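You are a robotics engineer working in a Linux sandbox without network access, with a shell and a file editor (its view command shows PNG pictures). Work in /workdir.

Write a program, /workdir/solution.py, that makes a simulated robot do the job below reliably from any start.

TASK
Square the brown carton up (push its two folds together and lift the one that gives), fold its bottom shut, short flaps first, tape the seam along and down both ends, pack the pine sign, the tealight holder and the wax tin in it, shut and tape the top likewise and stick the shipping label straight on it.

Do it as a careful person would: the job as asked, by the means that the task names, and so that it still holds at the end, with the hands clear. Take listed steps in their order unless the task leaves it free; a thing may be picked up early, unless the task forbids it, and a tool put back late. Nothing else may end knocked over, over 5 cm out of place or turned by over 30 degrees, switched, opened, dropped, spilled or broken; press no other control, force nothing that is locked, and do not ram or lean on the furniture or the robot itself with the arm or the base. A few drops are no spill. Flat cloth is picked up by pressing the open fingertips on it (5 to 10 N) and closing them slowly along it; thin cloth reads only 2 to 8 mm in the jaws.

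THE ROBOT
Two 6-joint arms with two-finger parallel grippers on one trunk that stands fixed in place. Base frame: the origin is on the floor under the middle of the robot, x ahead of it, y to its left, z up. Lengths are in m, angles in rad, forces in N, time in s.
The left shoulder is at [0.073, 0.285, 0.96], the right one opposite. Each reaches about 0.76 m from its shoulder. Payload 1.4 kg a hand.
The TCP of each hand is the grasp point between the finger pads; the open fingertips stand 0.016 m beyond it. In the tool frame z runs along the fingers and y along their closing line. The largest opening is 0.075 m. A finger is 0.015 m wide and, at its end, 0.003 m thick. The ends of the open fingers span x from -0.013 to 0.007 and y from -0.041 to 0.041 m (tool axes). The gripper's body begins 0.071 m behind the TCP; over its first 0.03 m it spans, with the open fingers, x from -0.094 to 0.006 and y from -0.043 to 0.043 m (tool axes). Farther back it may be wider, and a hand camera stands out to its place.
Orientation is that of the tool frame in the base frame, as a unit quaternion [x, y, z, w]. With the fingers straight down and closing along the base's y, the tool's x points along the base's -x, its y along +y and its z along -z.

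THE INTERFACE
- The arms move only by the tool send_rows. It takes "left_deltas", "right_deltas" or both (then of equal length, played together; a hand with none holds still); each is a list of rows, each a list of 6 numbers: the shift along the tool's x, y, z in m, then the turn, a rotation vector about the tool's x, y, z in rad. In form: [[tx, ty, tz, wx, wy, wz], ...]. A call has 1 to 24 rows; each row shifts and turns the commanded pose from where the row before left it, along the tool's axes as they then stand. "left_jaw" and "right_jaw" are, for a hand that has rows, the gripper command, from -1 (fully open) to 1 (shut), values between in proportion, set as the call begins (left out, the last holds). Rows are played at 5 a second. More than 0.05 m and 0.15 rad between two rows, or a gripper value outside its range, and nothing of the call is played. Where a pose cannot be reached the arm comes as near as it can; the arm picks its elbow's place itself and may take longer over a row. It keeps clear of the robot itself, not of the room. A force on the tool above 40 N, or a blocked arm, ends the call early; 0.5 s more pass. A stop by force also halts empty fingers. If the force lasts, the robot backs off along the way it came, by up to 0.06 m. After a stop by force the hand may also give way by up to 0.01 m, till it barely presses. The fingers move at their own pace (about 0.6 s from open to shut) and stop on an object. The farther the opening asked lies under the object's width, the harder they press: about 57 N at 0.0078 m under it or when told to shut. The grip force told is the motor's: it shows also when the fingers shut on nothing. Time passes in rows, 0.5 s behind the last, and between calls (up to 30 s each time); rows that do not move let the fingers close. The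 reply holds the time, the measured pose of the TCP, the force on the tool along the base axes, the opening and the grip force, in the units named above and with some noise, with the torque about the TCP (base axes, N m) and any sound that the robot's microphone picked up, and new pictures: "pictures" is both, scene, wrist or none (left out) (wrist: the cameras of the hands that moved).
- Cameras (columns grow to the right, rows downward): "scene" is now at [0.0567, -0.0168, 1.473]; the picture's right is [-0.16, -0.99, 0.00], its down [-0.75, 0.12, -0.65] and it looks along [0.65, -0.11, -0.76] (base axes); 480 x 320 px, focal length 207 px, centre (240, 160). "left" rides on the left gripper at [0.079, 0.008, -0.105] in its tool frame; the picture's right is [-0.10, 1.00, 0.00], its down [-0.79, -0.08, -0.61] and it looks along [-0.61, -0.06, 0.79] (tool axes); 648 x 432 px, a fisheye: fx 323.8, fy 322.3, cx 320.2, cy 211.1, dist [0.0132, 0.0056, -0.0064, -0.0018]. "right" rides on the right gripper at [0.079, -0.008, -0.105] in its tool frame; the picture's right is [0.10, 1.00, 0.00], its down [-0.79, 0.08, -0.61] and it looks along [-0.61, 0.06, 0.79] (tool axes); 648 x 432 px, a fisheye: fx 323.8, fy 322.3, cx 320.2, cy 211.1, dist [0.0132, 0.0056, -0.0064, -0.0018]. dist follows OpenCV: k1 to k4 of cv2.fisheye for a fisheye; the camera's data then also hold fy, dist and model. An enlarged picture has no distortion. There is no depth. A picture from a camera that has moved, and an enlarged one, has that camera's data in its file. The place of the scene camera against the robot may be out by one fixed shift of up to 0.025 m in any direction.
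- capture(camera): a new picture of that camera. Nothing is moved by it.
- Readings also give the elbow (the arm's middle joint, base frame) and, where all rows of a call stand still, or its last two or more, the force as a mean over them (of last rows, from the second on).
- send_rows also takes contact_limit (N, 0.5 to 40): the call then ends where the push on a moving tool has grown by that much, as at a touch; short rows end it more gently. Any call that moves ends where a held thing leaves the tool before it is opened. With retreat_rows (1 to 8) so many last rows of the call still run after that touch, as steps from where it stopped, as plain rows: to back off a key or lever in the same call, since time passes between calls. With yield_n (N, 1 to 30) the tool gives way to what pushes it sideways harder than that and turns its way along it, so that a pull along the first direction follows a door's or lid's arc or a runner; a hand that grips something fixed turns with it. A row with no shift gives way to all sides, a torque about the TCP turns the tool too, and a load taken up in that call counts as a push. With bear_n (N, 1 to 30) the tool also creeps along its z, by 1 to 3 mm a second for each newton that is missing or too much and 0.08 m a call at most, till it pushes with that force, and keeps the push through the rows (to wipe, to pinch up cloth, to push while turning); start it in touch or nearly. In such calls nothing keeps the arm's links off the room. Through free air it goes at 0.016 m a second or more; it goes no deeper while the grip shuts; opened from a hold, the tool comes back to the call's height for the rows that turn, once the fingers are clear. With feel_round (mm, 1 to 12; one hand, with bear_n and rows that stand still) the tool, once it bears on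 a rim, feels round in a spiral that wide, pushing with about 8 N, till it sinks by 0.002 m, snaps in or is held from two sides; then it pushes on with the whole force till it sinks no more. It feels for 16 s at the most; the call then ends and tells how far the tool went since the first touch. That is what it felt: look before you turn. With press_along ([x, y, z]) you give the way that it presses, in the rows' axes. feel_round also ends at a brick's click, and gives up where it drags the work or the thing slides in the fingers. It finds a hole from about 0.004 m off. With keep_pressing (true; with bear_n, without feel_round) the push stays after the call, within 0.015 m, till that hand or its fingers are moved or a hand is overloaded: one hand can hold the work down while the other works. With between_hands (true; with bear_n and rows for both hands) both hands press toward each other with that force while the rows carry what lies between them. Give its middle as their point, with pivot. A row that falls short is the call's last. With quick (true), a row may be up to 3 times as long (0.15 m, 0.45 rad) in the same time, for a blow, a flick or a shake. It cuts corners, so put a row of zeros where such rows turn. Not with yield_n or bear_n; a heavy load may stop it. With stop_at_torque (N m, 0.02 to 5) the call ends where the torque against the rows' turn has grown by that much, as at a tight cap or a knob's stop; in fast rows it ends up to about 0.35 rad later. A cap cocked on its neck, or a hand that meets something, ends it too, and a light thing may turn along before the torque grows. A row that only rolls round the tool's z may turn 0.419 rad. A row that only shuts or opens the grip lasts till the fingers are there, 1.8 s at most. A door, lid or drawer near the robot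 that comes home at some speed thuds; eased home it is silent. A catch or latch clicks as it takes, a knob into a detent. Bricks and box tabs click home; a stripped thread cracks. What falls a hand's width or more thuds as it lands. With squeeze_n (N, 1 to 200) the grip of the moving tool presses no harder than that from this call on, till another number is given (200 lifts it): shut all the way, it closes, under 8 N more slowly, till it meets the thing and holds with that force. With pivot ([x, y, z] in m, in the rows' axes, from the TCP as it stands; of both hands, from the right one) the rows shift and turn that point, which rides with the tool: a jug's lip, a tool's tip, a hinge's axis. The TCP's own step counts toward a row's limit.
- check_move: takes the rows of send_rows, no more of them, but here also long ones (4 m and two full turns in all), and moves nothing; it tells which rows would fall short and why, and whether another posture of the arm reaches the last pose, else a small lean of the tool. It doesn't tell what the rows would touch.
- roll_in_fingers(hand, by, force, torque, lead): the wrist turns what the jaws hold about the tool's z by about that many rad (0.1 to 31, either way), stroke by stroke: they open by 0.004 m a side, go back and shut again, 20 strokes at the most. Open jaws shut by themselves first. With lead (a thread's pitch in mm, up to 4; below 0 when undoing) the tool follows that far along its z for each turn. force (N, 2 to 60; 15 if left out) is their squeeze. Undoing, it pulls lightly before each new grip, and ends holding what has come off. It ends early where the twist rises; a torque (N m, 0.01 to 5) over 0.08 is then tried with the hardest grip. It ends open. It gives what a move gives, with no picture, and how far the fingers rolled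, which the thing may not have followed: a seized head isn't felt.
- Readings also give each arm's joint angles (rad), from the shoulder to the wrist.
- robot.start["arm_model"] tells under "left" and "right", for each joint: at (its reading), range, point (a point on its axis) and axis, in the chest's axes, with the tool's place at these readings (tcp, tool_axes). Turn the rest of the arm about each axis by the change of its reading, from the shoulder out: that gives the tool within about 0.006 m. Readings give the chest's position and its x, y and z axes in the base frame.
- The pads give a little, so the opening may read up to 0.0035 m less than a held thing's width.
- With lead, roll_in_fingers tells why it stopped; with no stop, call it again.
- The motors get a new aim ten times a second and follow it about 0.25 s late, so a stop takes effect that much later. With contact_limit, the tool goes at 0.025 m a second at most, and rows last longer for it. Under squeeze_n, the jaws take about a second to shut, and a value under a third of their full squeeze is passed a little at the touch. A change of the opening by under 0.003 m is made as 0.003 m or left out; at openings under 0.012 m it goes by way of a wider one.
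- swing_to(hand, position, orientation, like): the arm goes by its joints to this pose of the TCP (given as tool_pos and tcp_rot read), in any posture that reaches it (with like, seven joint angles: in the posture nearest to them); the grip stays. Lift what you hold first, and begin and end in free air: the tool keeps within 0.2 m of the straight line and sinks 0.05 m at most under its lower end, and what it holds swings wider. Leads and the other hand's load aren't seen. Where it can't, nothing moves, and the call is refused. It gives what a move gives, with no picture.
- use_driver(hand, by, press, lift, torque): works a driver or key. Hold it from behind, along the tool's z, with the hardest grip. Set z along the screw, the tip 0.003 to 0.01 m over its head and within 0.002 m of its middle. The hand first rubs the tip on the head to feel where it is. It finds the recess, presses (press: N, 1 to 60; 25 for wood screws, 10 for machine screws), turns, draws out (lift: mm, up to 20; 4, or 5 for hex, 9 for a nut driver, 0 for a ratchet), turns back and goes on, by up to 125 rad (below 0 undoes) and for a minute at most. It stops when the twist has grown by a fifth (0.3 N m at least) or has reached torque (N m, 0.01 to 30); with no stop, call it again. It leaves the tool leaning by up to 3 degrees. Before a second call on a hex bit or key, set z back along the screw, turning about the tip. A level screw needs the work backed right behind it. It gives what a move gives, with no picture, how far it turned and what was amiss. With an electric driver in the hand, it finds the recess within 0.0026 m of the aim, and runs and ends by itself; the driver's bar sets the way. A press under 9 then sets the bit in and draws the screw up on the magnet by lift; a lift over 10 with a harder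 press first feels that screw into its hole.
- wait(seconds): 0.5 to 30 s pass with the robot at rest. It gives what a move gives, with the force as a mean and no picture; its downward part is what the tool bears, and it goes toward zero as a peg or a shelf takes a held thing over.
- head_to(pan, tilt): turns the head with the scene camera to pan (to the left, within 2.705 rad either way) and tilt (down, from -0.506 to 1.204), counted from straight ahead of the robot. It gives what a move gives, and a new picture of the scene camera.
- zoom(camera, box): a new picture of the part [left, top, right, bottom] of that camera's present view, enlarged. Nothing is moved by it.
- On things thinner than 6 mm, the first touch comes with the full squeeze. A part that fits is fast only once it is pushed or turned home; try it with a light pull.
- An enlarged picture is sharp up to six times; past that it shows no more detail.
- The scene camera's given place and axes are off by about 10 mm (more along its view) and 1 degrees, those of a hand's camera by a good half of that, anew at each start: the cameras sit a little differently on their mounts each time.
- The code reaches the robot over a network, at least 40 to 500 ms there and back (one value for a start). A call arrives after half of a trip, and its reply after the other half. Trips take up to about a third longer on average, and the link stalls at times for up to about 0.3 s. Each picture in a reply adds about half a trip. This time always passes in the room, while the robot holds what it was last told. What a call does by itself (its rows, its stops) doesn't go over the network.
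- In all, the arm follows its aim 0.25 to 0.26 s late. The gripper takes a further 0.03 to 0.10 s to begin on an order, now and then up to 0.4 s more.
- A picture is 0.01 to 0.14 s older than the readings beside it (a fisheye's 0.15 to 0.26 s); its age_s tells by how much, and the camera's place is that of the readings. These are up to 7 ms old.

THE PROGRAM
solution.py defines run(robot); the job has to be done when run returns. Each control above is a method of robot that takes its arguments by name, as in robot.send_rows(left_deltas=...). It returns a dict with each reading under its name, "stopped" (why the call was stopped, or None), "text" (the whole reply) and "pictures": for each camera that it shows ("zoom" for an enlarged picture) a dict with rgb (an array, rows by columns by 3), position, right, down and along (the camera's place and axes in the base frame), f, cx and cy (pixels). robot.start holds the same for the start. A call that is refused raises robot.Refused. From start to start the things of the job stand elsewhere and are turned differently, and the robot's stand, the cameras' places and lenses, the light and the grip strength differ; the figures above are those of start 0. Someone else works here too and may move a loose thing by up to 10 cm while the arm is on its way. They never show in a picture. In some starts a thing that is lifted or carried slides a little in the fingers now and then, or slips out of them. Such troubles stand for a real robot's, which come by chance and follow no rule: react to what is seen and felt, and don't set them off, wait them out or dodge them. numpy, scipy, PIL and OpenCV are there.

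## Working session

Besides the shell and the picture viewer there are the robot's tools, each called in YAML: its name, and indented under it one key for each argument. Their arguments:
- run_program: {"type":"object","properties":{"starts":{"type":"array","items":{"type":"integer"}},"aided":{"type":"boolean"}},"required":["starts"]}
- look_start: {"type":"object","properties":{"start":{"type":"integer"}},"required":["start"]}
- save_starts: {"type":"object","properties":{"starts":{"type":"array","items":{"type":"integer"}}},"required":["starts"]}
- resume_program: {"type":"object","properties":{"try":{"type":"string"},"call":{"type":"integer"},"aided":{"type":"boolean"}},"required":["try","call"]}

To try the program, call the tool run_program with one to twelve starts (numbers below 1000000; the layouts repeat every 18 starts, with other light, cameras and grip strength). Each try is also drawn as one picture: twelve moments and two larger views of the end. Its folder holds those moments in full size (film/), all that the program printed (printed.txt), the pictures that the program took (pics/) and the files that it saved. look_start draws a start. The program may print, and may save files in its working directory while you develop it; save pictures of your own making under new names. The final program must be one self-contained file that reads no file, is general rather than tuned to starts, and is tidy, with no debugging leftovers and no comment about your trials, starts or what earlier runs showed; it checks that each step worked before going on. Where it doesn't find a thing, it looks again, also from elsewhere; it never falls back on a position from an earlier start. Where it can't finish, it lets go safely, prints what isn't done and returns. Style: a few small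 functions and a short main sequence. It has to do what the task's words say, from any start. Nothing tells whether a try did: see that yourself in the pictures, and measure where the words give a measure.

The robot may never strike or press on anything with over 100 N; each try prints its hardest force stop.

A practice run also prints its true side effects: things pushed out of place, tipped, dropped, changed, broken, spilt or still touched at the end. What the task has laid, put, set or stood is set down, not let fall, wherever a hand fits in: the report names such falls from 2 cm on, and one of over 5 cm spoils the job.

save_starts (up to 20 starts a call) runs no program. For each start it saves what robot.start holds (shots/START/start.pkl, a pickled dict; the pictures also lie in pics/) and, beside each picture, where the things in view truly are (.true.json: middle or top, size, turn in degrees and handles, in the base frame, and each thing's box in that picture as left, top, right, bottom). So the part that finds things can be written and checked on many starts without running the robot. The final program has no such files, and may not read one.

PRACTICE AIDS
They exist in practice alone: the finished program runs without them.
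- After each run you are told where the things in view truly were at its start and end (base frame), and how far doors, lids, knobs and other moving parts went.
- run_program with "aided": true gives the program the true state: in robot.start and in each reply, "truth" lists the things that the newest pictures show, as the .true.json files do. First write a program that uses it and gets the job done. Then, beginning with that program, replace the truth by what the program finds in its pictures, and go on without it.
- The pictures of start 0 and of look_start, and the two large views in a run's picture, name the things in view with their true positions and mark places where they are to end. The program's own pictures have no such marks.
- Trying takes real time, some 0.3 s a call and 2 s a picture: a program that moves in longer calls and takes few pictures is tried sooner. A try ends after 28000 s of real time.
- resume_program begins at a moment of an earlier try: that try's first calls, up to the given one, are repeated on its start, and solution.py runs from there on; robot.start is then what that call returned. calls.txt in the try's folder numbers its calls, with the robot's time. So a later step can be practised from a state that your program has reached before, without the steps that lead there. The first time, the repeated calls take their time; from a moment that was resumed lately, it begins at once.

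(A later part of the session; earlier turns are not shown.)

```bash
cd /workdir && cat src/a_geometry.py src/b_arms.py
```

```text
"""Square up a flat carton, close and tape its bottom, pack it, close and tape its top, and label it."""
import contextlib
import functools
import itertools
import re
from collections import namedtuple

import cv2
import numpy as np
from scipy.optimize import least_squares
from scipy.spatial.transform import Rotation as Rot

# ---------------------------------------------------------------- geometry

AHEAD, LEFT, UP = np.eye(3)
ZERO = np.zeros(3)
SIDE = {'left': 1.0, 'right': -1.0}
OTHER = {'left': 'right', 'right': 'left'}
TABLE = 0.74
BOARD = TABLE + 0.015
TIP = np.array([-0.003, 0.0, 0.016])


class Trouble(Exception):
    """A step did not go as planned."""


def expect(holds, what):
    if not holds:
        raise Trouble(what)


def norm(v):
    return np.linalg.norm(v, axis=-1)


def unit(v):
    return np.asarray(v, float) / norm(v)[..., None]


def cos(degrees):
    return np.cos(np.radians(degrees))


def sin(degrees):
    return np.sin(np.radians(degrees))


def wrap(degrees, period=360):
    return (degrees + period / 2) % period - period / 2


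def turn(axis, degrees):
    return Rot.from_rotvec(unit(axis) * np.radians(degrees)).as_matrix()


def yawed(degrees):
    c, s = cos(degrees), sin(degrees)
    return np.array([[c, -s, 0], [s, c, 0], [0, 0, 1]])


def yaw_of(v):
    return np.degrees(np.arctan2(v[1], v[0]))


def frame(z, x):
    """Axes with the given z, and with x as near to the given x as can be."""
    z = unit(z)
    x = unit(x - z * (x @ z))
    return np.column_stack([x, np.cross(z, x), z])


def on_table(point):
    return np.array([point[0], point[1], TABLE])


class Pose(namedtuple('Pose', 'point axes force at', defaults=(ZERO, TIP))):
    """Where the work point `at` (tool axes) is to be, how the tool is turned, and with what force it pushes."""

    @property
    def tcp(self):
        return self.point - self.axes @ self.at

    def moved(self, by):
        return self._replace(point=self.point + by)

    def back(self, by):
        return self.moved(-by * self.axes[:, 2])

    def pushing(self, force):
        return self._replace(force=force)


class Block(namedtuple('Block', 'middle axes half')):
    """A thing's bounding box."""

    def gap(self, points):
        out = np.abs((points - self.middle) @ self.axes) - self.half
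        return norm(np.maximum(out, 0)) + np.minimum(out.max(-1), 0)


# ---------------------------------------------------------------- the arms

LOW = np.array([-2.5, -1.536, 0.3, -1.536, -1.536, -2.059])
HIGH = np.array([2.5, 2.059, 3.054, 1.536, 1.536, 2.059])
DRAG = np.array([0.005, 0.016, 0.019, 0.02, 0.018, 0.013])
STIFFNESS = np.array([80.0, 80, 80, 10, 10, 10])
PLATE = Block(np.array([-0.04, 0, 0.875]), np.eye(3), np.array([0.2, 0.42, 0.022]))
PALM = [(x, y, -0.085, 0.016) for x in (-0.08, -0.044, -0.008) for y in (-0.035, 0, 0.035)]
PALM += [(0.085, 0, -0.112, 0.022), (0.04, 0, -0.12, 0.01), (-0.044, 0, -0.11, 0.03), (-0.044, 0, -0.166, 0.03)]
FINGER = np.array([(-0.044, 0.034, -0.068, 0.014), (-0.032, 0.021, -0.046, 0.014), (-0.018, 0.008, -0.022, 0.011)])
BODY_BALLS = 11 + len(PALM) + 2 * len(FINGER) + 2


# How far each arm's six joints and its shoulder are from what the robot takes them to be; see Eyes.gauge_arms.
AS_TOLD = np.zeros(9)
FAULTS = dict.fromkeys(SIDE, AS_TOLD)


def shoulder(hand, fault):
    return fault[6:] + [0.06, 0.3 * SIDE[hand], 0.96]


def chain(hand, q, fault=None):
    """The tool's place and axes, and points along the arm, for the motors' angles q."""
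    fault = FAULTS[hand] if fault is None else fault
    yaw, lift, elbow, pitch, side, roll = np.moveaxis(q + fault[:6], -1, 0)[..., None]
    out = np.cos(yaw) * AHEAD + np.sin(yaw) * LEFT

    def ray(angle):
        return np.cos(angle) * out + np.sin(angle) * UP

    fore = np.pi / 2 - lift - elbow
    points = [shoulder(hand, fault) + 0.02 * out]
    for length, angle in ((0.264, fore + elbow), (0.06, fore + np.pi / 2), (0.245, fore), (0.074, fore - pitch)):
        points.append(points[-1] + length * ray(angle))
    z = np.cos(side) * ray(fore - pitch) + np.sin(side) * np.cross(UP, out)
    under = ray(fore - pitch - np.pi / 2)
    x = np.cos(roll) * under + np.sin(roll) * np.cross(z, under)
    return points[-1] + 0.044 * x + 0.1662 * z, np.stack([x, np.cross(z, x), z], -1), points


def solve(hand, tcp, axes, fault=None):
    """The motors' angles for a pose, and by how much the tightest joint keeps within its range."""
    fault = FAULTS[hand] if fault is None else fault
    x, z = axes[..., 0], axes[..., 2]
    w = tcp - 0.1662 * z - 0.044 * x - shoulder(hand, fault)
    out = unit(w * [1, 1, 0])
    side = np.arcsin(np.clip((z * np.cross(UP, out)).sum(-1), -1, 1))
    dip = np.arctan2(-z[..., 2], (z * out).sum(-1))
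    r, h = norm(w[..., :2]) - 0.02 - 0.074 * np.cos(dip), w[..., 2] + 0.074 * np.sin(dip)
    a, b, d = 0.264, np.hypot(0.245, 0.06), np.hypot(r, h)
    upper = np.arctan2(h, r) + np.arccos(np.clip((a * a + d * d - b * b) / (2 * a * d), -1, 1))
    fore = np.arctan2(h - a * np.sin(upper), r - a * np.cos(upper)) - np.arctan2(0.06, 0.245)
    under = -np.sin(dip)[..., None] * out - np.cos(dip)[..., None] * UP
    roll = np.arctan2((x * np.cross(z, under)).sum(-1), (x * under).sum(-1))
    q = np.stack([np.arctan2(w[..., 1], w[..., 0]), np.pi / 2 - upper, upper - fore, dip + fore, side, roll], -1) - fault[:6]
    return q, np.minimum(np.minimum(q - LOW, HIGH - q).min(-1), 10 * (a + b - d))


def joints(hand, poses):
    return solve(hand, np.array([p.tcp for p in poses]), np.array([p.axes for p in poses]))


def jacobian(hand, q, at):
    tcp, axes, _ = chain(hand, q + 1e-4 * np.eye(7, 6))
    points = tcp + axes @ at
    return (points[:6] - points[6]) / 1e-4


def sag(hand, q):
    """How far the joints hang below their motors, by their play and under the arm's weight."""
    tcp, axes, (root, elbow, bend, wrist, knuckle) = chain(hand, q + 1e-4 * np.eye(7, 6))
    energy = (7.4 * (root + elbow) + 4.9 * (bend + wrist) + 3.9 * (wrist + knuckle) + 7.8 * (tcp + axes @ [-0.035, 0, -0.105])) @ UP
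    torque = (energy[6] - energy[:6]) / 1e-4
    return 0.06 * torque / STIFFNESS + 0.004 * np.tanh(torque / 0.1)


def balls(hand, q, opening=0.0, held=(), fault=None):
    """Balls (x, y, z, radius) that fill the arm, the hand and what it holds, all but the fingertips."""
    tcp, axes, (root, elbow, bend, wrist, knuckle) = chain(hand, q, fault)
    fingers = [(FINGER + [0, opening / 2, 0, 0]) * [1, k, 1, 1] for k in (-1, 1)]
    tool = np.vstack([PALM, *fingers, np.reshape(held, (-1, 4))])
    links = [(root, elbow, k, 0.042) for k in (0.4, 0.7, 1)] + [(bend, wrist, k / 6, 0.037) for k in range(7)]
    links += [(wrist, knuckle, 0.6, 0.042)]
    middles = np.concatenate([np.stack([a + k * (b - a) for a, b, k, _ in links], -2),
                              tcp[..., None, :] + tool[:, :3] @ np.swapaxes(axes, -1, -2)], -2)
    radii = np.broadcast_to([link[3] for link in links] + list(tool[:, 3]), middles.shape[:-1])
    return np.concatenate([middles, radii[..., None]], -1)


def apart(a, b):
    a, b = a[..., :, None, :], b[..., None, :, :]
    return (norm(a[..., :3] - b[..., :3]) - a[..., 3] - b[..., 3]).min((-1, -2))


class Arm:
    """One soft arm. It is led ahead of its joints' friction and bent by the force that is wanted."""

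    def __init__(self, name, q):
        self.name = name
        self.opening = 0.075
        self.take()
        self.restart(q)

    def pose(self, q):
        return chain(self.name, q + sag(self.name, q))[:2]

    def restart(self, q, sure=False):
        tcp, axes = self.pose(q)
        self.command, self.aim, self.sure = chain(self.name, q, AS_TOLD)[:2], Pose(tcp + axes @ TIP, axes), sure
        self.lead, self.bias = np.zeros(6), ZERO

    def take(self, held=(), weight=0.0, weight_at=ZERO, origin=None):
        """Note the load, as balls in the tool's axes, and the pose in which it was taken."""
        self.held, self.weight, self.weight_at, self.origin = held, weight, weight_at, origin

    def balls(self, q):
        tips = [(-0.003, k * self.opening / 2, 0.008, 0.01) for k in (-1, 1)]
        return balls(self.name, q, self.opening, [*tips, *self.held])

    def row(self, aim):
        """Step the command toward aim, and give that step as a row."""
        before, q = joints(self.name, [self.aim, aim])[0]
        self.aim, self.lead = aim, np.clip(self.lead + 8 * (q - before), -DRAG, DRAG)
        torque = jacobian(self.name, q, aim.at) @ aim.force + self.weight * jacobian(self.name, q, self.weight_at) @ UP
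        q = solve(self.name, aim.tcp + self.bias, aim.axes)[0] - sag(self.name, q) + self.lead + torque / STIFFNESS
        tcp, axes, _ = chain(self.name, np.clip(q, LOW + 0.02, HIGH - 0.02), AS_TOLD)
        p, R = self.command
        shift, spin = R.T @ (tcp - p), Rot.from_matrix(R.T @ axes).as_rotvec()
        k = 1 / max(1, norm(shift) / 0.049, norm(spin) / 0.148)
        self.command = p + k * R @ shift, R @ Rot.from_rotvec(k * spin).as_matrix()
        return [float(k * v) for v in (*shift, *spin)]


def of_hand(value, hand):
    return value.get(hand) if isinstance(value, dict) else value


def between(a, b, k):
    start = a.tcp + a.axes @ b.at
    spin = Rot.from_matrix(a.axes.T @ b.axes).as_rotvec()
    return Pose(start + k * (b.point - start), a.axes @ Rot.from_rotvec(k * spin).as_matrix(),
                a.force + k * (b.force - a.force), b.at)


def row_count(a, b, step):
    shift = norm(a.tcp + a.axes @ b.at - b.point) / step
    spin = Rot.from_matrix(a.axes.T @ b.axes).magnitude() / min(0.13, 0.06 + 3 * step)
    return int(np.ceil(max(1, shift, spin, norm(b.force - a.force) / 2.5) - 1e-6))


class Arms:
    """Both arms, the newest readings, and the things that the arms have to keep clear of."""

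    def __init__(self, robot):
        self.robot, self.reply, self.things, self.heard = robot, robot.start, {}, set()
        self.arm = {hand: Arm(hand, self.angles(hand)) for hand in SIDE}
        self.chance = np.random.default_rng(0)

    def angles(self, hand):
        return solve(hand, np.array(self.reply[hand + '_tool_pos']), Rot.from_quat(self.reply[hand + '_tcp_rot']).as_matrix(), AS_TOLD)[0]

    def reading(self, hand):
        return self.arm[hand].pose(self.angles(hand))

    def aim(self, hand):
        return self.arm[hand].aim

    def where(self, hand, at=None):
        tcp, axes = self.reading(hand)
        return tcp + axes @ (self.aim(hand).at if at is None else at)

    def lag(self, hand):
        return self.aim(hand).point - self.where(hand)

    def span(self):
        return norm(self.where('left') - self.where('right'))

    def gap(self, hand):
        return self.reply[hand + '_finger_gap']

    def body(self, hand):
        return self.arm[hand].balls(self.angles(hand))

    def move(self, step=0.03, rest=0, opening=None, **ways):
        """Lead each named hand through its pose or list of poses; two hands keep in step."""
        ways, aims = {h: [self.aim(h)] + ([w] if isinstance(w, Pose) else list(w)) for h, w in ways.items()}, []
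        for i in range(1, min(map(len, ways.values()))):
            count = max(row_count(w[i - 1], w[i], step) for w in ways.values())
            aims += [{hand: between(w[i - 1], w[i], (k + 1) / count) for hand, w in ways.items()} for k in range(count)]
        aims += aims[-1:] * rest
        jaws = {hand: of_hand(opening, hand) for hand in ways if of_hand(opening, hand) is not None}
        for hand, width in jaws.items():
            self.arm[hand].opening = width
        while aims:
            aims = aims[self.play(aims[:24], jaws):]

    def play(self, aims, jaws):
        """Send one row for each of the aims, and tell how many were played. That open fingers lose touch is no trouble."""
        arms = [self.arm[hand] for hand in aims[0]]
        self.reply = self.robot.send_rows(**{arm.name + '_deltas': [arm.row(aim[arm.name]) for aim in aims] for arm in arms},
                                          **{hand + '_jaw': 1 - width / 0.0375 for hand, width in jaws.items()})
        self.heard.update(re.findall(r'\w+', ' '.join(re.findall(r'^heard.*', self.reply['text'], re.M))))
        short = re.findall(r'(\w+) hand out of reach.*?: row ([\d, ]+).*?short by ([\d.]+)', self.reply['text'])
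        if not self.reply['stopped'] and all(len(rows.split()) * float(by) < 0.015 for _, rows, by in short):
            for hand, _, _ in short:
                self.arm[hand].sure = False
            return len(aims)
        lost = re.search(r'row (\d+) \((\w+) hand\): the held thing left', self.reply['stopped'] or '')
        if lost and lost[2] in SIDE and self.arm[lost[2]].opening > 0:
            for arm in arms:
                arm.command, arm.aim = chain(arm.name, self.angles(arm.name), AS_TOLD)[:2], aims[:int(lost[1])][-1][arm.name]
            return int(lost[1])
        for arm in arms:
            arm.restart(self.angles(arm.name))
        raise Trouble('the arm was stopped: ' + (self.reply['stopped'] or 'out of reach'))

    def grip(self, **openings):
        self.move(rest=4, opening=openings, **{hand: self.aim(hand) for hand in openings})

    def trim(self, hand, *directions):
        """Make up for what the hand lags behind its aim, in all directions or in the given ones."""
        lag, arm = self.lag(hand), self.arm[hand]
        arm.bias = np.clip(arm.bias + 0.8 * (sum(d * (d @ lag) for d in directions) if directions else lag), -0.03, 0.03)

    def reach(self, step=0.012, **poses):
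        """Move hands through free air to their poses, and make up for what they fall short."""
        self.move(step=step, rest=1, **poses)
        for _ in range(2):
            if max(norm(self.lag(hand)) for hand in poses) < 0.005:
                return
            for hand in poses:
                self.trim(hand)
            self.move(rest=2, **poses)

    def clearance(self, body, ignore=()):
        middles, radii = body[..., :3], body[..., 3]
        gaps = [thing.gap(middles) for name, thing in self.things.items() if name not in ignore]
        gaps = np.min([middles[..., 2] - TABLE, PLATE.gap(middles), *gaps], 0) - radii
        return np.minimum(gaps.min(-1), apart(body[..., :2, :], body[..., 11:, :]))

    def room(self, ignore=(), opening=0.0, **ways):
        """How much room (m) the arms have in the tightest of these poses; a joint near its end counts as tight."""
        rooms, bodies = [], []
        for hand, poses in ways.items():
            q, margin = joints(hand, poses)
            width = of_hand(opening, hand)
            bodies.append(balls(hand, q, width, self.arm[hand].held))
            believed = balls(hand, q, width, fault=AS_TOLD)
            rooms += [margin.min() / 6, self.clearance(bodies[-1], ignore).min(), (PLATE.gap(believed[..., :3]) - believed[..., 3]).min()]
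        return min(rooms + [apart(*bodies).min() + 0.01] if len(bodies) == 2 else rooms)

    def route(self, hand, goal, other, ignore):
        """Joint angles along a smooth way to goal that keeps clear of the things and of the other arm's way."""
        arm, t = self.arm[hand], np.linspace(0, 1, len(other))[:, None]
        a, b = np.clip(joints(hand, [arm.aim, goal])[0], LOW, HIGH)

        def way(bends):
            return np.clip(a + t * (b - a) + 3 * t * (1 - t) * ((1 - t) * bends[:, :1] + t * bends[:, 1:]), LOW, HIGH)

        def shortfall(bends):
            body = arm.balls(way(bends))
            gaps = np.minimum(self.clearance(body, ignore), apart(body[..., 5::2, :], other[..., 5::2, :]) - 0.015)
            need = np.minimum(gaps[0, 0] + 0.12 * t.T, gaps[0, -1] + 0.12 * (1 - t.T))
            return np.maximum(np.minimum(need, 0.03) - gaps, 0).max(1)

        raised = np.array([joints(hand, [pose.back(0.02).moved(by * UP) for pose in (arm.aim, goal)])[0] for by in (0.05, 0.12)])
        tries = np.concatenate([np.zeros((1, 2, 6)), raised - [(2 * a + b) / 3, (a + 2 * b) / 3]])
        for spread in (0.35, 0.35, 0.25, 0.25, 0.15, 0.15, 0.1, 0.1):
            best = tries[None, np.argmin(100 * shortfall(tries) + 0.2 * norm(tries).sum(1))]
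            if shortfall(best)[0] < 0.002:
                break
            tries = np.concatenate([best, best + spread * self.chance.normal(size=(100, 2, 6))])
        return way(best)[0]

    def travel(self, opening=None, ignore=(), **goals):
        """Bring hands through free air to their goals, and settle them there."""
        for hand in goals:
            self.arm[hand].opening = max(self.arm[hand].opening, of_hand(opening, hand) or 0)
            if not self.arm[hand].sure:
                self.resume(hand)
        bodies, ways = {hand: np.repeat(self.body(hand)[None], 17, 0) for hand in SIDE}, {}
        for hand, goal in goals.items():
            ways[hand] = self.route(hand, goal, bodies[OTHER[hand]], ignore)
            bodies[hand] = self.arm[hand].balls(ways[hand])
            self.arm[hand].bias = ZERO
        stride = max(np.abs(np.diff(q, axis=0)).max() for q in ways.values())
        every = max(k for k in (1, 2, 4) if k == 1 or k * stride < 0.12)
        for hand, q in ways.items():
            tcp, axes, _ = chain(hand, q[every:-1:every])
            ways[hand] = [Pose(p, R, ZERO, ZERO) for p, R in zip(tcp, axes)] + [goals[hand]]
        self.move(step=0.045, rest=1, opening=opening, **ways)
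        for hand in goals:
            self.trim(hand)

    def resume(self, hand):
        """Tell the arm its pose anew, as the command is not known after a stop."""
        q = np.clip(self.angles(hand), LOW + 0.02, HIGH - 0.02)
        tcp, axes, _ = chain(hand, q, AS_TOLD)
        with contextlib.suppress(self.robot.Refused):
            self.reply = self.robot.swing_to(hand=hand, position=tcp.tolist(), orientation=Rot.from_matrix(axes).as_quat().tolist())
            self.arm[hand].restart(q, sure=True)

    def withdraw(self, *hands, by=0.04):
        """Ease off, and draw the fingers back and up out of the work."""
        aims = {hand: self.aim(hand).pushing(ZERO) for hand in hands}
        self.move(step=0.015, **{hand: [aim, aim.back(by).moved(0.4 * by * UP)] for hand, aim in aims.items()})

    def set_down(self, hand, pose, opening):
        self.travel(**{hand: pose.moved(0.03 * UP)})
        self.move(step=0.006, rest=1, **{hand: pose.moved(-0.004 * UP)})
        self.arm[hand].take()
        self.move(**{hand: pose})
        self.grip(**{hand: opening})
        self.move(step=0.02, **{hand: pose.back(0.08)})

    def park(self, *hands):
        """Take hands up and aside, out of the head's view."""
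        self.travel(**{h: Pose(np.array([0.22, 0.5 * SIDE[h], 0.985]), down(50 * SIDE[h])) for h in hands or SIDE})


def down(yaw=0.0):
    """Fingers straight down, the hand's camera on the side that is nearest at yaw 0."""
    return yawed(yaw) @ np.diag([-1.0, 1, -1])


def in_step(*moments):
    return {hand: [moment[hand] for moment in moments] for hand in moments[0]}


def best(score, *choices):
    """The combination of choices that scores highest; of equals, the first."""
    return max(itertools.product(*choices), key=lambda c: score(*c))
```

```bash
cd /workdir && cat src/c_things.py src/e_square.py src/g_flaps.py
```

```text
# ---------------------------------------------------------------- the things

LYING, BOTTOM_UP, LYING_TAPED, UPRIGHT = range(4)
NEAR, FAR, LEFT_END, RIGHT_END = range(4)
HALF_LENGTH, HALF_WIDTH, LONG_HINGE, SHORT_HINGE, FLAP = 0.105, 0.075, 0.051, 0.047, 0.075
CARD, FLAT = 0.0035, 2
OPEN, SHUT = (0, 0, 0, 0), (90, 90, 90, 90)


class Carton(namedtuple('Carton', 'foot yaw turns skew flaps taped', defaults=(90, OPEN, False))):
    """foot: the middle of the side it rests on. turns: how often it has been tipped away from the robot; a fraction if it leans.
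    skew: the angle between its walls. flaps: how far the four flaps that point up are folded in; taped: whether for good."""

    @property
    def axes(self):
        return yawed(self.yaw)

    @property
    def across(self):
        return self.axes[:, 0]

    @property
    def along(self):
        return self.axes[:, 1]

    @property
    def tilt(self):
        return 90 * (self.turns - BOTTOM_UP)

    @property
    def middle(self):
        if self.turns == LYING:
            return self.foot + HALF_WIDTH * (sin(self.skew) * UP - cos(self.skew) * self.along) + CARD * UP
        if self.turns == UPRIGHT:
            return self.foot + 0.054 * UP
        return self.foot + ((LONG_HINGE + FLAP) * cos(self.tilt) + (HALF_WIDTH + CARD) * sin(self.tilt)) * UP

    @property
    def top(self):
        return self.middle + 0.053 * UP

    def fold(self, skew):
        """Where the fold that gives is, with the lying carton opened to skew."""
        return self.foot - (HALF_LENGTH + 0.15 * cos(skew)) * self.along + (0.15 * sin(skew) + CARD) * UP

    def faces(self):
        """Walls and flaps, each as a corner and two sides."""
        axis, along, side = (self.axes @ turn(LEFT, 90 * self.turns)).T
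        slant = sin(self.skew) * side - cos(self.skew) * along
        end = sin(self.skew) * along + cos(self.skew) * side
        sign = -1 if self.turns == UPRIGHT else 1
        walls = [(-sign * HALF_WIDTH * slant, 2 * HALF_LENGTH * along, -sign * side, LONG_HINGE),
                 (sign * HALF_WIDTH * slant, 2 * HALF_LENGTH * along, sign * side, LONG_HINGE),
                 (HALF_LENGTH * along, 2 * HALF_WIDTH * slant, end, SHORT_HINGE),
                 (-HALF_LENGTH * along, 2 * HALF_WIDTH * slant, -end, SHORT_HINGE)]
        bottom = self.flaps if self.turns == BOTTOM_UP else OPEN if self.turns == LYING else SHUT
        top = self.flaps if self.turns == UPRIGHT else OPEN
        faces = []
        for (middle, run, out, hinge), *angles in zip(walls, bottom, top):
            corner = self.middle + middle + 0.003 * out - run / 2
            faces.append((corner - hinge * axis, run, 2 * hinge * axis))
            faces += [(corner + k * hinge * axis + 0.015 * run, 0.97 * run, FLAP * (k * cos(a) * axis - sin(a) * out))
                      for k, a in zip((-1, 1), angles)]
        return np.array(faces)

    def corners(self):
        faces = self.faces()
        return np.vstack([faces[:, 0] + a * faces[:, 1] + b * faces[:, 2] for a in (0, 0.5, 1) for b in (0, 1)])

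    def block(self):
        corners = self.corners() @ self.axes
        return Block(self.axes @ (corners.max(0) + corners.min(0)) / 2, self.axes, np.ptp(corners, axis=0) / 2)


ROLLER = 0.012
ROLL = np.array([-0.109, 0.059, 0])
GUN_BALLS = [(x, 0.0335, 0, 0.016) for x in np.linspace(-0.165, -0.282, 5)] + [(-0.025, 0.018, 0, 0.026), (-0.06, 0.03, 0, 0.028)]
GUN_BALLS = np.array(GUN_BALLS + [(*(ROLL + 0.028 * yawed(a)[0]), 0.03) for a in range(0, 360, 60)])


class Gun(namedtuple('Gun', 'roller axes')):
    """The tape gun. Its x runs from the handle to the roller, its y toward the roll's side."""

    @property
    def hub(self):
        return self.roller + self.axes @ (ROLL + 0.026 * UP)

    def block(self):
        return Block(self.roller + self.axes @ [-0.1415, 0.0505, 0], self.axes, np.array([0.154, 0.063, 0.029]))


class Hold(namedtuple('Hold', 'at axes')):
    """The gun's roller and axes in the tool's axes."""

    def pose(self, gun, force=ZERO):
        return Pose(gun.roller, gun.axes @ self.axes.T, force, self.at)

    def gun(self, tcp, axes):
        return Gun(tcp + axes @ self.at, axes @ self.axes)

    def load(self):
        held = np.column_stack([self.at + GUN_BALLS[:, :3] @ self.axes.T, GUN_BALLS[:, 3]])
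        return held, 4.5, self.at + self.axes @ [-0.125, 0.045, 0]


def handle_hold(side, slant, behind):
    """A hold on the handle, with the hand's camera toward the roller (side -1) or away from it (side 1)."""
    z, y = np.array([cos(slant), 0, -sin(slant)]), side * LEFT
    axes = np.array([np.cross(y, z), y, z])
    return Hold(-axes @ ([-behind, 0.0335, 0] + 0.002 * z), axes)


GOODS = {'pine sign': (0.14, 0.05, 0.019), 'tealight holder': (0.052, 0.052, 0.04), 'wax tin': (0.056, 0.056, 0.028)}
LABEL = (0.114, 0.076, 0.0002)

# ---------------------------------------------------------------- squaring up

# The pushes that open the flat carton: skew, force, and the least and the most that the hands may close in by.
FIRST_PUSHES = ((FLAT, 9, -1, 0.012), (9, 12, -1, 0.012), (11, 17, -1, 0.012), (13, 20, -1, 0.012), (28, 19, 0.004, 0.03), (45, 13, 0.006, 1))


def aimed(box, ahead=0, aside=0, spin=0):
    """Fingers down, then pointed ahead and to the left by so many degrees."""
    return box.axes @ turn(AHEAD, aside) @ turn(LEFT, -ahead) @ down(spin)


def approach(arms, look, poses, **how):
    """Bring hands to their poses before a thing, and follow it if it has been moved meanwhile."""
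    thing = look()
    for limit in (0.015, 0.02, 0.025, 0.025):
        goals = poses(thing)
        arms.travel(**goals, **how)
        thing = look()
        if all(norm(pose.point - goals[hand].point) < limit for hand, pose in poses(thing).items()):
            return thing
    raise Trouble('it does not stay in its place')


def board_gaps(arms, box):
    corners = box.corners() * [1, 1, 0] + (TABLE + 0.007) * UP
    return [arms.things[name].gap(corners).min() for name in ('black board', 'red board', 'leaflet')]


def fold_room(arms, box):
    """How much room the flat carton has, and the hands on the table beside its folds."""
    beside = box.foot + np.outer([HALF_LENGTH + 0.03, -0.295], box.along) + 0.007 * UP
    gaps = [arms.things[name].gap(beside).min() for name in ('black board', 'red board')]
    hands = {hand: [Pose(point - 0.017 * SIDE[hand] * box.along - 0.012 * box.across, aimed(box, 0, lean))]
             for hand, point, lean in zip(SIDE, beside, (-22, 43))}
    return min(0.015, *gaps, *board_gaps(arms, box), arms.room(['carton'], **hands) + 0.01)


def lay_out(arms, eyes):
    """Drag the flat carton to the nearest place where both folds are free and in easy reach."""
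    def hands(box, height=0.0, force=0.0):
        axes = {hand: aimed(box, np.interp(box.foot[0], [0.33, 0.45], [3, 18]), -15 * SIDE[hand]) for hand in SIDE}
        return {hand: Pose(box.foot + ahead * box.across + s * box.along + (0.008 + height) * UP, axes[hand], -force * UP)
                for hand, s in (('left', 0.05), ('right', -0.2))}

    def at(x, y):
        return box._replace(foot=on_table([x, y]), yaw=0)

    box = eyes.box
    goal = at(*best(lambda *place: fold_room(arms, at(*place)) - 0.02 * norm(at(*place).foot - eyes.site),
                    eyes.site[0] + np.arange(-0.01, 0.05, 0.01), np.arange(-0.1, 0.2, 0.005)))
    ahead = max(0, 0.335 - min(box.foot[0], goal.foot[0]))
    for _ in range(4):
        if abs(box.foot[0] - goal.foot[0]) < 0.03 and abs(box.yaw) < 9 and fold_room(arms, box) > fold_room(arms, goal) - 0.008:
            return
        box = approach(arms, eyes.carton_place, lambda box: hands(box, 0.035), opening=0)
        arms.move(step=0.012, rest=1, **in_step(hands(box), hands(box, 0, 8), hands(goal, 0, 8)))
        for _ in range(2):
            for hand in SIDE:
                arms.trim(hand, AHEAD, LEFT)
            arms.move(rest=1, **hands(goal, 0, 8))
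        arms.move(step=0.015, **in_step(hands(goal, 0, 2), hands(goal, 0.05)))
        box = eyes.carton(foot=goal.foot, yaw=0)


def push_folds(arms, eyes, slant):
    """Push the two folds together and lift the one that gives, till the carton leans the other way.
    Lying flat, it opens only when pushed just between its layers: one right finger rests on the table,
    and the hand's slant sets the edge of the other at that height."""
    def hands(box, skew, force=0.0, lean=22, out=0.0, height=0.0, press=0.0):
        box = box._replace(foot=box.foot - 0.012 * box.across)
        fixed, gives = box.foot + HALF_LENGTH * box.along + CARD * UP, box.fold(skew)
        way, ahead = unit(gives - fixed), np.interp(skew, [20, 70], [0, 12])
        return dict(left=Pose(fixed + out * box.along + (level['left'] + height) * UP, aimed(box, ahead, -lean),
                              force * way * [1, 1, 0.3] - press * UP, TIP - 0.003 * LEFT),
                    right=Pose(gives - out * box.along + (level['right'] + height) * UP, aimed(box, ahead, slant),
                               -force * way - press * UP, TIP + 0.0065 * LEFT))

    def push(*stages, step=0.006, rest=2):
        arms.move(step=step, rest=rest, **in_step(*(hands(box, *stage) for stage in stages)))
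        return arms.span()

    def release(skew, lean):
        arms.move(step=0.012, **in_step(*(hands(box, a, 0, lean) for a in np.linspace(skew, start, 5)), hands(box, start, 0, lean, 0.025, 0.05)))

    flat = eyes.box.skew < 15
    start, slant, level = (FLAT, slant, dict(left=0, right=0)) if flat else (eyes.box.skew, 10, dict(left=0, right=-0.02))
    box = approach(arms, eyes.carton_place, lambda box: hands(box, start, 0, 22, 0.013, 0.03), opening=dict(left=0, right=0.007))
    push((start, 0, 22, 0.013, -0.007), rest=1)
    level = {hand: level[hand] - 0.007 - arms.lag(hand)[2] * (flat or hand == 'left') for hand in SIDE}  # DEV print('level', level, arms.gap('right'))
    span = push((start, 0, 22, 0.013, 0, 2.5 * flat), (start, 0, 22, -0.003, 0, 2.5 * flat), (start, 5, 22, -0.003, 0, 2.5 * flat))
    for skew, force, least, most in FIRST_PUSHES if flat else ((start, 8, -1, 1), (max(45, start), 11, -1, 1)):
        span, before = push((skew, force)), span  # DEV log(arms, 'span %d %d %.1f %.1f %s %s' % (skew, force, 1000 * span, 1000 * (before - span), fmt(1000 * arms.lag('left')), fmt(1000 * arms.lag('right'))))
        if not least < before - span < most:
            push((skew, 6))
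            return release(skew, 22)
    box = eyes.carton(skew=45)
    push((60, 8), (74, 6, 26), rest=0)
    box = box._replace(foot=box.foot + min(0, leaning_place(arms, box) - box.foot[1]) * box.along)
    push((76, 6, 27), step=0.01)
    box = eyes.carton(foot=box.foot + arms.lag('right') * [0, -1, 0], skew=76)
    if box.skew < 50:
        return arms.withdraw(*SIDE, by=0.06)
    level['left'] = arms.where('left')[2] - TABLE - CARD
    push((80, 5, 29), (90, 4, 35), (100, 4, 42), (110, 4, 50), (124, 4, 55), rest=15)
    start = 60
    release(124, 45)
    eyes.foresee(skew=75)


def at_fold(hand, box, style, out=0.0, height=0.0, force=0.0):
    """The shut fingers at the lying carton's lower fold; style: how far they point ahead and inward."""
    outward, axes = SIDE[hand] * box.along, aimed(box, style[0], -SIDE[hand] * style[1])
    return Pose(box.foot + (HALF_LENGTH + CARD + out) * outward + (0.006 + height) * UP, axes, -force * outward)


def room_at_fold(arms, hand, box):
    return min(0.02, arms.room(['carton'], **{hand: [at_fold(hand, box, (10, 48), out, 0.015 + out / 2) for out in (0, 0.04, 0.08)]}))


def leaning_place(arms, box):
    """How far to the side the carton is leant over: where both hands have room beside it."""
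    def merit(y):
        return sum(room_at_fold(arms, hand, box._replace(foot=on_table([box.foot[0], y]))) for hand in SIDE) - 0.02 * y

    return max(np.arange(-0.09, 0.06, 0.01), key=merit)


def press_over(arms, eyes):
    """Lean the carton over as far as its folds go, from where it springs back to square.
    The right fingers sit astride the upper fold and bear down on it, so that the carton does not slide."""
    def astride(box, skew, force=0.0, rest=90):
        slant, moment = np.interp(skew, [60, 139], [40, 20]), 0.55 * np.clip((skew - rest) / 48, 0, 1)
        push = (moment / 0.15 + force * cos(skew)) / sin(skew) * box.along - force * UP
        point = box.fold(skew) + (0.04 * sin(skew + slant) - CARD) / sin(skew) * box.along + CARD * UP
        return Pose(point, aimed(box, 8, slant), push if force else ZERO, TIP + 0.02 * LEFT)

    def stop(box, *how):
        return at_fold('left', box, (10, 48), *how)

    box = approach(arms, eyes.carton_place, lambda box: dict(left=stop(box, 0.02, 0.02), right=astride(box, box.skew).back(0.055)), opening=dict(left=0, right=0.04))
    arms.move(step=0.007, rest=1, left=stop(box, 0.002), right=astride(box, box.skew).back(-0.002))
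    arms.move(step=0.007, **in_step(*(dict(left=stop(box, 0, 0, 1), right=astride(box, skew, 6, box.skew)) for skew in np.linspace(box.skew, 105, 4))))
    arms.move(step=0.015, left=[stop(box, 0.05, 0.02), stop(box, 0.11, 0.05)])
    arms.move(step=0.007, rest=10, right=[astride(box, skew, 6, box.skew) for skew in (115, 127, 139)])
    arms.move(step=0.01, right=[astride(box, skew, 5) for skew in (125, 112, 104)] + [astride(box, 96), astride(box, 92).back(0.07)])
    eyes.foresee(skew=90)


def square_up(arms, eyes):
    for slant in (38, 33, 43, 38, 28, 48, 35, 41, 38):
        skew = eyes.carton().skew
        if abs(skew - 90) < 8:
            return
        if skew < 15:
            lay_out(arms, eyes)
        if skew < 55:
            push_folds(arms, eyes, slant)
        else:
            press_over(arms, eyes)
    raise Trouble('the carton is not square')


# ---------------------------------------------------------------- the flaps

TAPING_YAW = -27


def on_flap(box, flap, angle, reach, out=0.0):
    """A point on a flap's outer face with the flap folded in by angle, the way to its free edge, and its normal."""
    side = 1 if flap in (NEAR, RIGHT_END) else -1
    if flap in (NEAR, FAR):
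        inward, hinge = side * box.across, LONG_HINGE * UP - side * HALF_WIDTH * box.across
    else:
        inward, hinge = side * yawed(box.skew - 90) @ box.along, SHORT_HINGE * UP - side * HALF_LENGTH * box.along
    edgeward, normal = cos(angle) * UP + sin(angle) * inward, sin(angle) * UP - cos(angle) * inward
    return box.middle + hinge - CARD / 2 * inward + reach * edgeward + (0.002 + out) * normal, edgeward, normal


def ease_short_flaps(arms, eyes, foot, bends):
    """Pinch both short flaps, bring the carton to a place by them, lean it over if it is askew, and bend their
    stiff creases outward: pushed in unbent, they would fold the carton flat again."""
    def pinch(hand, box, angle, height=0.0):
        point, edgeward, normal = on_flap(box, LEFT_END if hand == 'left' else RIGHT_END, angle, 0.047, -0.002)
        across = SIDE[hand] * np.cross(normal, edgeward)
        edgeward = cos(max(angle, 0)) * edgeward + sin(max(angle, 0)) * normal
        return Pose(point + height * edgeward, frame(sin(ahead) * across - cos(ahead) * edgeward, -across))

    def hands(box, angle=None, height=0.0):
        return {hand: pinch(hand, box, box.flaps[flap] if angle is None else angle, height) for hand, flap in (('left', LEFT_END), ('right', RIGHT_END))}

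    ahead = np.interp(max(eyes.carton().foot[0], foot[0]), [0.33, 0.45], [18, 35])
    box = approach(arms, eyes.carton_place, lambda box: hands(box, None, 0.055), opening=0.05)
    arms.reach(**hands(box))
    arms.grip(left=0, right=0)
    expect(all(0.0005 < arms.gap(hand) < 0.008 for hand in SIDE), 'a short flap is not between the fingers')
    way = [box._replace(foot=box.foot + k * (foot - box.foot), yaw=(1 - k) * box.yaw, skew=box.skew + k * (90 - box.skew)) for k in (0.33, 0.67, 1)]
    arms.move(step=0.012, **in_step(*map(hands, way)))
    if box.skew < 86:
        for leans, rest in (((14, 28, 42, 55), 6), ((42, 28, 14, 0), 0)):
            arms.move(step=0.008, rest=rest, **in_step(*(hands(way[-1]._replace(yaw=-lean / 2, skew=90 + lean)) for lean in leans)))
    arms.move(step=0.006, rest=2, **in_step(*(hands(way[-1], angle, -0.004) for angle in np.linspace(0, bends[0], 5))))
    arms.move(step=0.008, rest=1, **in_step(*(hands(way[-1], angle) for angle in np.linspace(*bends, 5))))
    arms.grip(left=0.03, right=0.03)
    arms.move(step=0.015, **hands(way[-1], bends[1], 0.06))
    eyes.foresee(foot=foot, yaw=0, skew=90, flaps=(*box.flaps[:2], min(bends[1], 0), min(bends[1], 0)))


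def ease_bottom(arms, eyes):
    ease_short_flaps(arms, eyes, eyes.site, (-45, -6))


def fold_short_flaps(arms, eyes):
    """Bend both short flaps right down into the carton, so that they stay down when let go.
    The first push is brisk and made with spread fingers, so that the carton does not slip out sideways."""
    def finger(hand, box, angle, force=0.0, out=0.0):
        point, _, normal = on_flap(box, LEFT_END if hand == 'left' else RIGHT_END, angle, np.interp(angle, [0, 60, 150], [0.062, 0.055, 0.045]), out)
        tilt = np.interp(angle, [0, 60, 90, 135, 150, 180], [29, 41, 50, 58, 64, 89])
        return touching(point, normal, leaning(hand, box._replace(yaw=box.yaw + box.skew - 90), tilt, 90), force)

    def hands(box, *how):
        return {hand: finger(hand, box, *how) for hand in SIDE}

    for _ in range(4):
        box = eyes.carton()
        start = min(box.flaps[LEFT_END], box.flaps[RIGHT_END])
        if start > 88:
            return
        if abs(box.skew - 90) > 6 and max(box.flaps) < 30:
            arms.withdraw(*SIDE, by=0.06)
            arms.park()
            ease_bottom(arms, eyes)
            continue
        start = min(start, 45)
        box = approach(arms, eyes.carton_place, lambda box: hands(box, start, 0, 0.025), opening=0.06)
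        arms.reach(**hands(box, start, 0, 0.004))
        eyes.or_else = [box]
        box = box._replace(yaw=box.yaw + (box.skew - 90) / 2, skew=90)
        arms.move(step=0.045, **in_step(hands(box, (start + 62) / 2, 2.4), hands(box, 62, 4.5)))
        arms.move(step=0.01, opening=0, **in_step(*(hands(box, a, 3) for a in range(75, 151, 15))))
        for hand in SIDE:
            arms.move(step=0.01, rest=2, **{hand: [finger(hand, box, a, 4) for a in (165, 178)]})
            arms.move(step=0.012, **{hand: [finger(hand, box, a, 3) for a in (165, 150)]})
        arms.move(step=0.015, **in_step(*(hands(box, a) for a in (135, 120, 105, 90, 75)), hands(box, 45, 0, 0.035)))
        eyes.foresee(yaw=box.yaw, skew=90, flaps=(0, 0, 97, 97))
    raise Trouble('the short flaps do not stay down')


def on_seam(hand, box, along, across, force=0.0, height=0.0, toward=90):
    point = box.top + along * box.along + across * box.across + height * UP
    return Pose(point, leaning(hand, box, 45, toward), -force * UP, np.array([0.003, 0, 0.016]))


def tow(arms, eyes):
    """Pinch the standing carton's far flap and slide the carton by it to where it is taped."""
    def pinch(box, force=ZERO, lift=0.0):
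        point = on_flap(box, FAR, angle, 0.058 + lift, -0.002)[0] - 0.045 * box.along
        return Pose(point, turn(box.along, -angle) @ leaning('right', box, tilt, 90), force, ZERO)

    angle, tilt = eyes.box.flaps[FAR], np.interp(max(eyes.box.foot[0], eyes.site[0]), [0.37, 0.45], [42, 28])
    held = box = approach(arms, eyes.carton_place, lambda box: dict(right=pinch(box, lift=0.045)), opening=np.interp(angle, [20, 50], [0.05, 0.035]))
    arms.reach(right=pinch(box))
    arms.grip(right=0)
    expect(0.0005 < arms.gap('right') < 0.008, 'the far flap is not between the fingers')
    for _ in range(3):
        held = held._replace(foot=held.foot + eyes.site - box.foot, yaw=held.yaw + TAPING_YAW - box.yaw)
        arms.move(step=0.012, rest=1, right=pinch(held, -2 * UP))
        box = eyes.carton(stiff=True, foot=eyes.site, yaw=TAPING_YAW)
        if norm(box.foot - eyes.site) < 0.01 and abs(box.yaw - TAPING_YAW) < 3:
            break
    arms.move(rest=3, opening=0.03, right=pinch(held))
    arms.move(step=0.015, right=pinch(held, lift=0.055))


def crease_long_flaps(arms, eyes):
    """Fold both long flaps down at once, so that the two pushes cancel. They spring back half way."""
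    def finger(hand, box, angle, share=0.0, out=0.0, height=0.0):
        flap = NEAR if hand == 'left' else FAR
        point, _, normal = on_flap(box, flap, max(angle, box.flaps[flap]), 0.062, out + 0.004 * cos(angle) ** 2)
        along, toward = SIDE[hand] * np.interp(angle, [45, 90], [0, 0.025]), 45 + angle / 4 if hand == 'left' else 88
        force = share * np.clip((angle - box.flaps[flap]) / 5, 0, 7)
        return Pose(point + along * box.along + height * UP, leaning(hand, box, 42, toward), -force * normal, np.array([0, 0, 0.016]))

    def hands(box, *how):
        return {hand: finger(hand, box, *how) for hand in SIDE}

    box = approach(arms, eyes.carton_place, lambda box: hands(box, 0, 0, 0.025, 0.04), opening=0)
    arms.move(step=0.015, **hands(box, 0, 0, 0.025))
    arms.reach(**hands(box, 0, 0, 0.006))
    eyes.or_else = [box]
    arms.move(step=0.03, rest=1, **in_step(*(hands(box, angle, 1) for angle in (12, 24, 36, 52, 68))))
    arms.move(step=0.008, rest=3, **in_step(*(hands(box, angle, 1) for angle in (80, 90))))
    box = box._replace(flaps=OPEN)
    arms.move(step=0.012, **in_step(hands(box, 75, 0.5), hands(box, 55), hands(box, 50, 0, 0.02, 0.03)))
    eyes.foresee(flaps=(50, 50, 92, 92))


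def shut_long_flaps(arms, eyes):
    """Crease the long flaps, and hold them shut with the right hand, one finger on each, near the carton's end."""
    def fingers(box, *how):
        return on_seam('right', box, -0.072, 0, *how)

    for _ in range(9):
        box = eyes.carton()
        if norm(box.foot - eyes.site) > 0.025 or abs(box.yaw - TAPING_YAW) > 7:
            tow(arms, eyes)
        elif min(box.flaps[:2]) < 41:
            crease_long_flaps(arms, eyes)
        else:
            arms.park('left')
            box = approach(arms, eyes.carton_place, lambda box: dict(right=fingers(box, 0, 0.075)), opening=0.072)
            arms.reach(right=fingers(box, 0, 0.05))
            arms.move(step=0.008, right=[fingers(box, 2, 0.03), fingers(box, 8, 0.016)])
            arms.move(step=0.008, rest=1, opening=0.044, right=fingers(box, 16))
            arms.trim('right', box.across, box.along)
            arms.move(rest=2, right=fingers(box, 17))
            return expect(min(eyes.carton(flaps=SHUT).flaps[:2]) > 75, 'the long flaps are not shut')
    raise Trouble('the long flaps are not creased')
```

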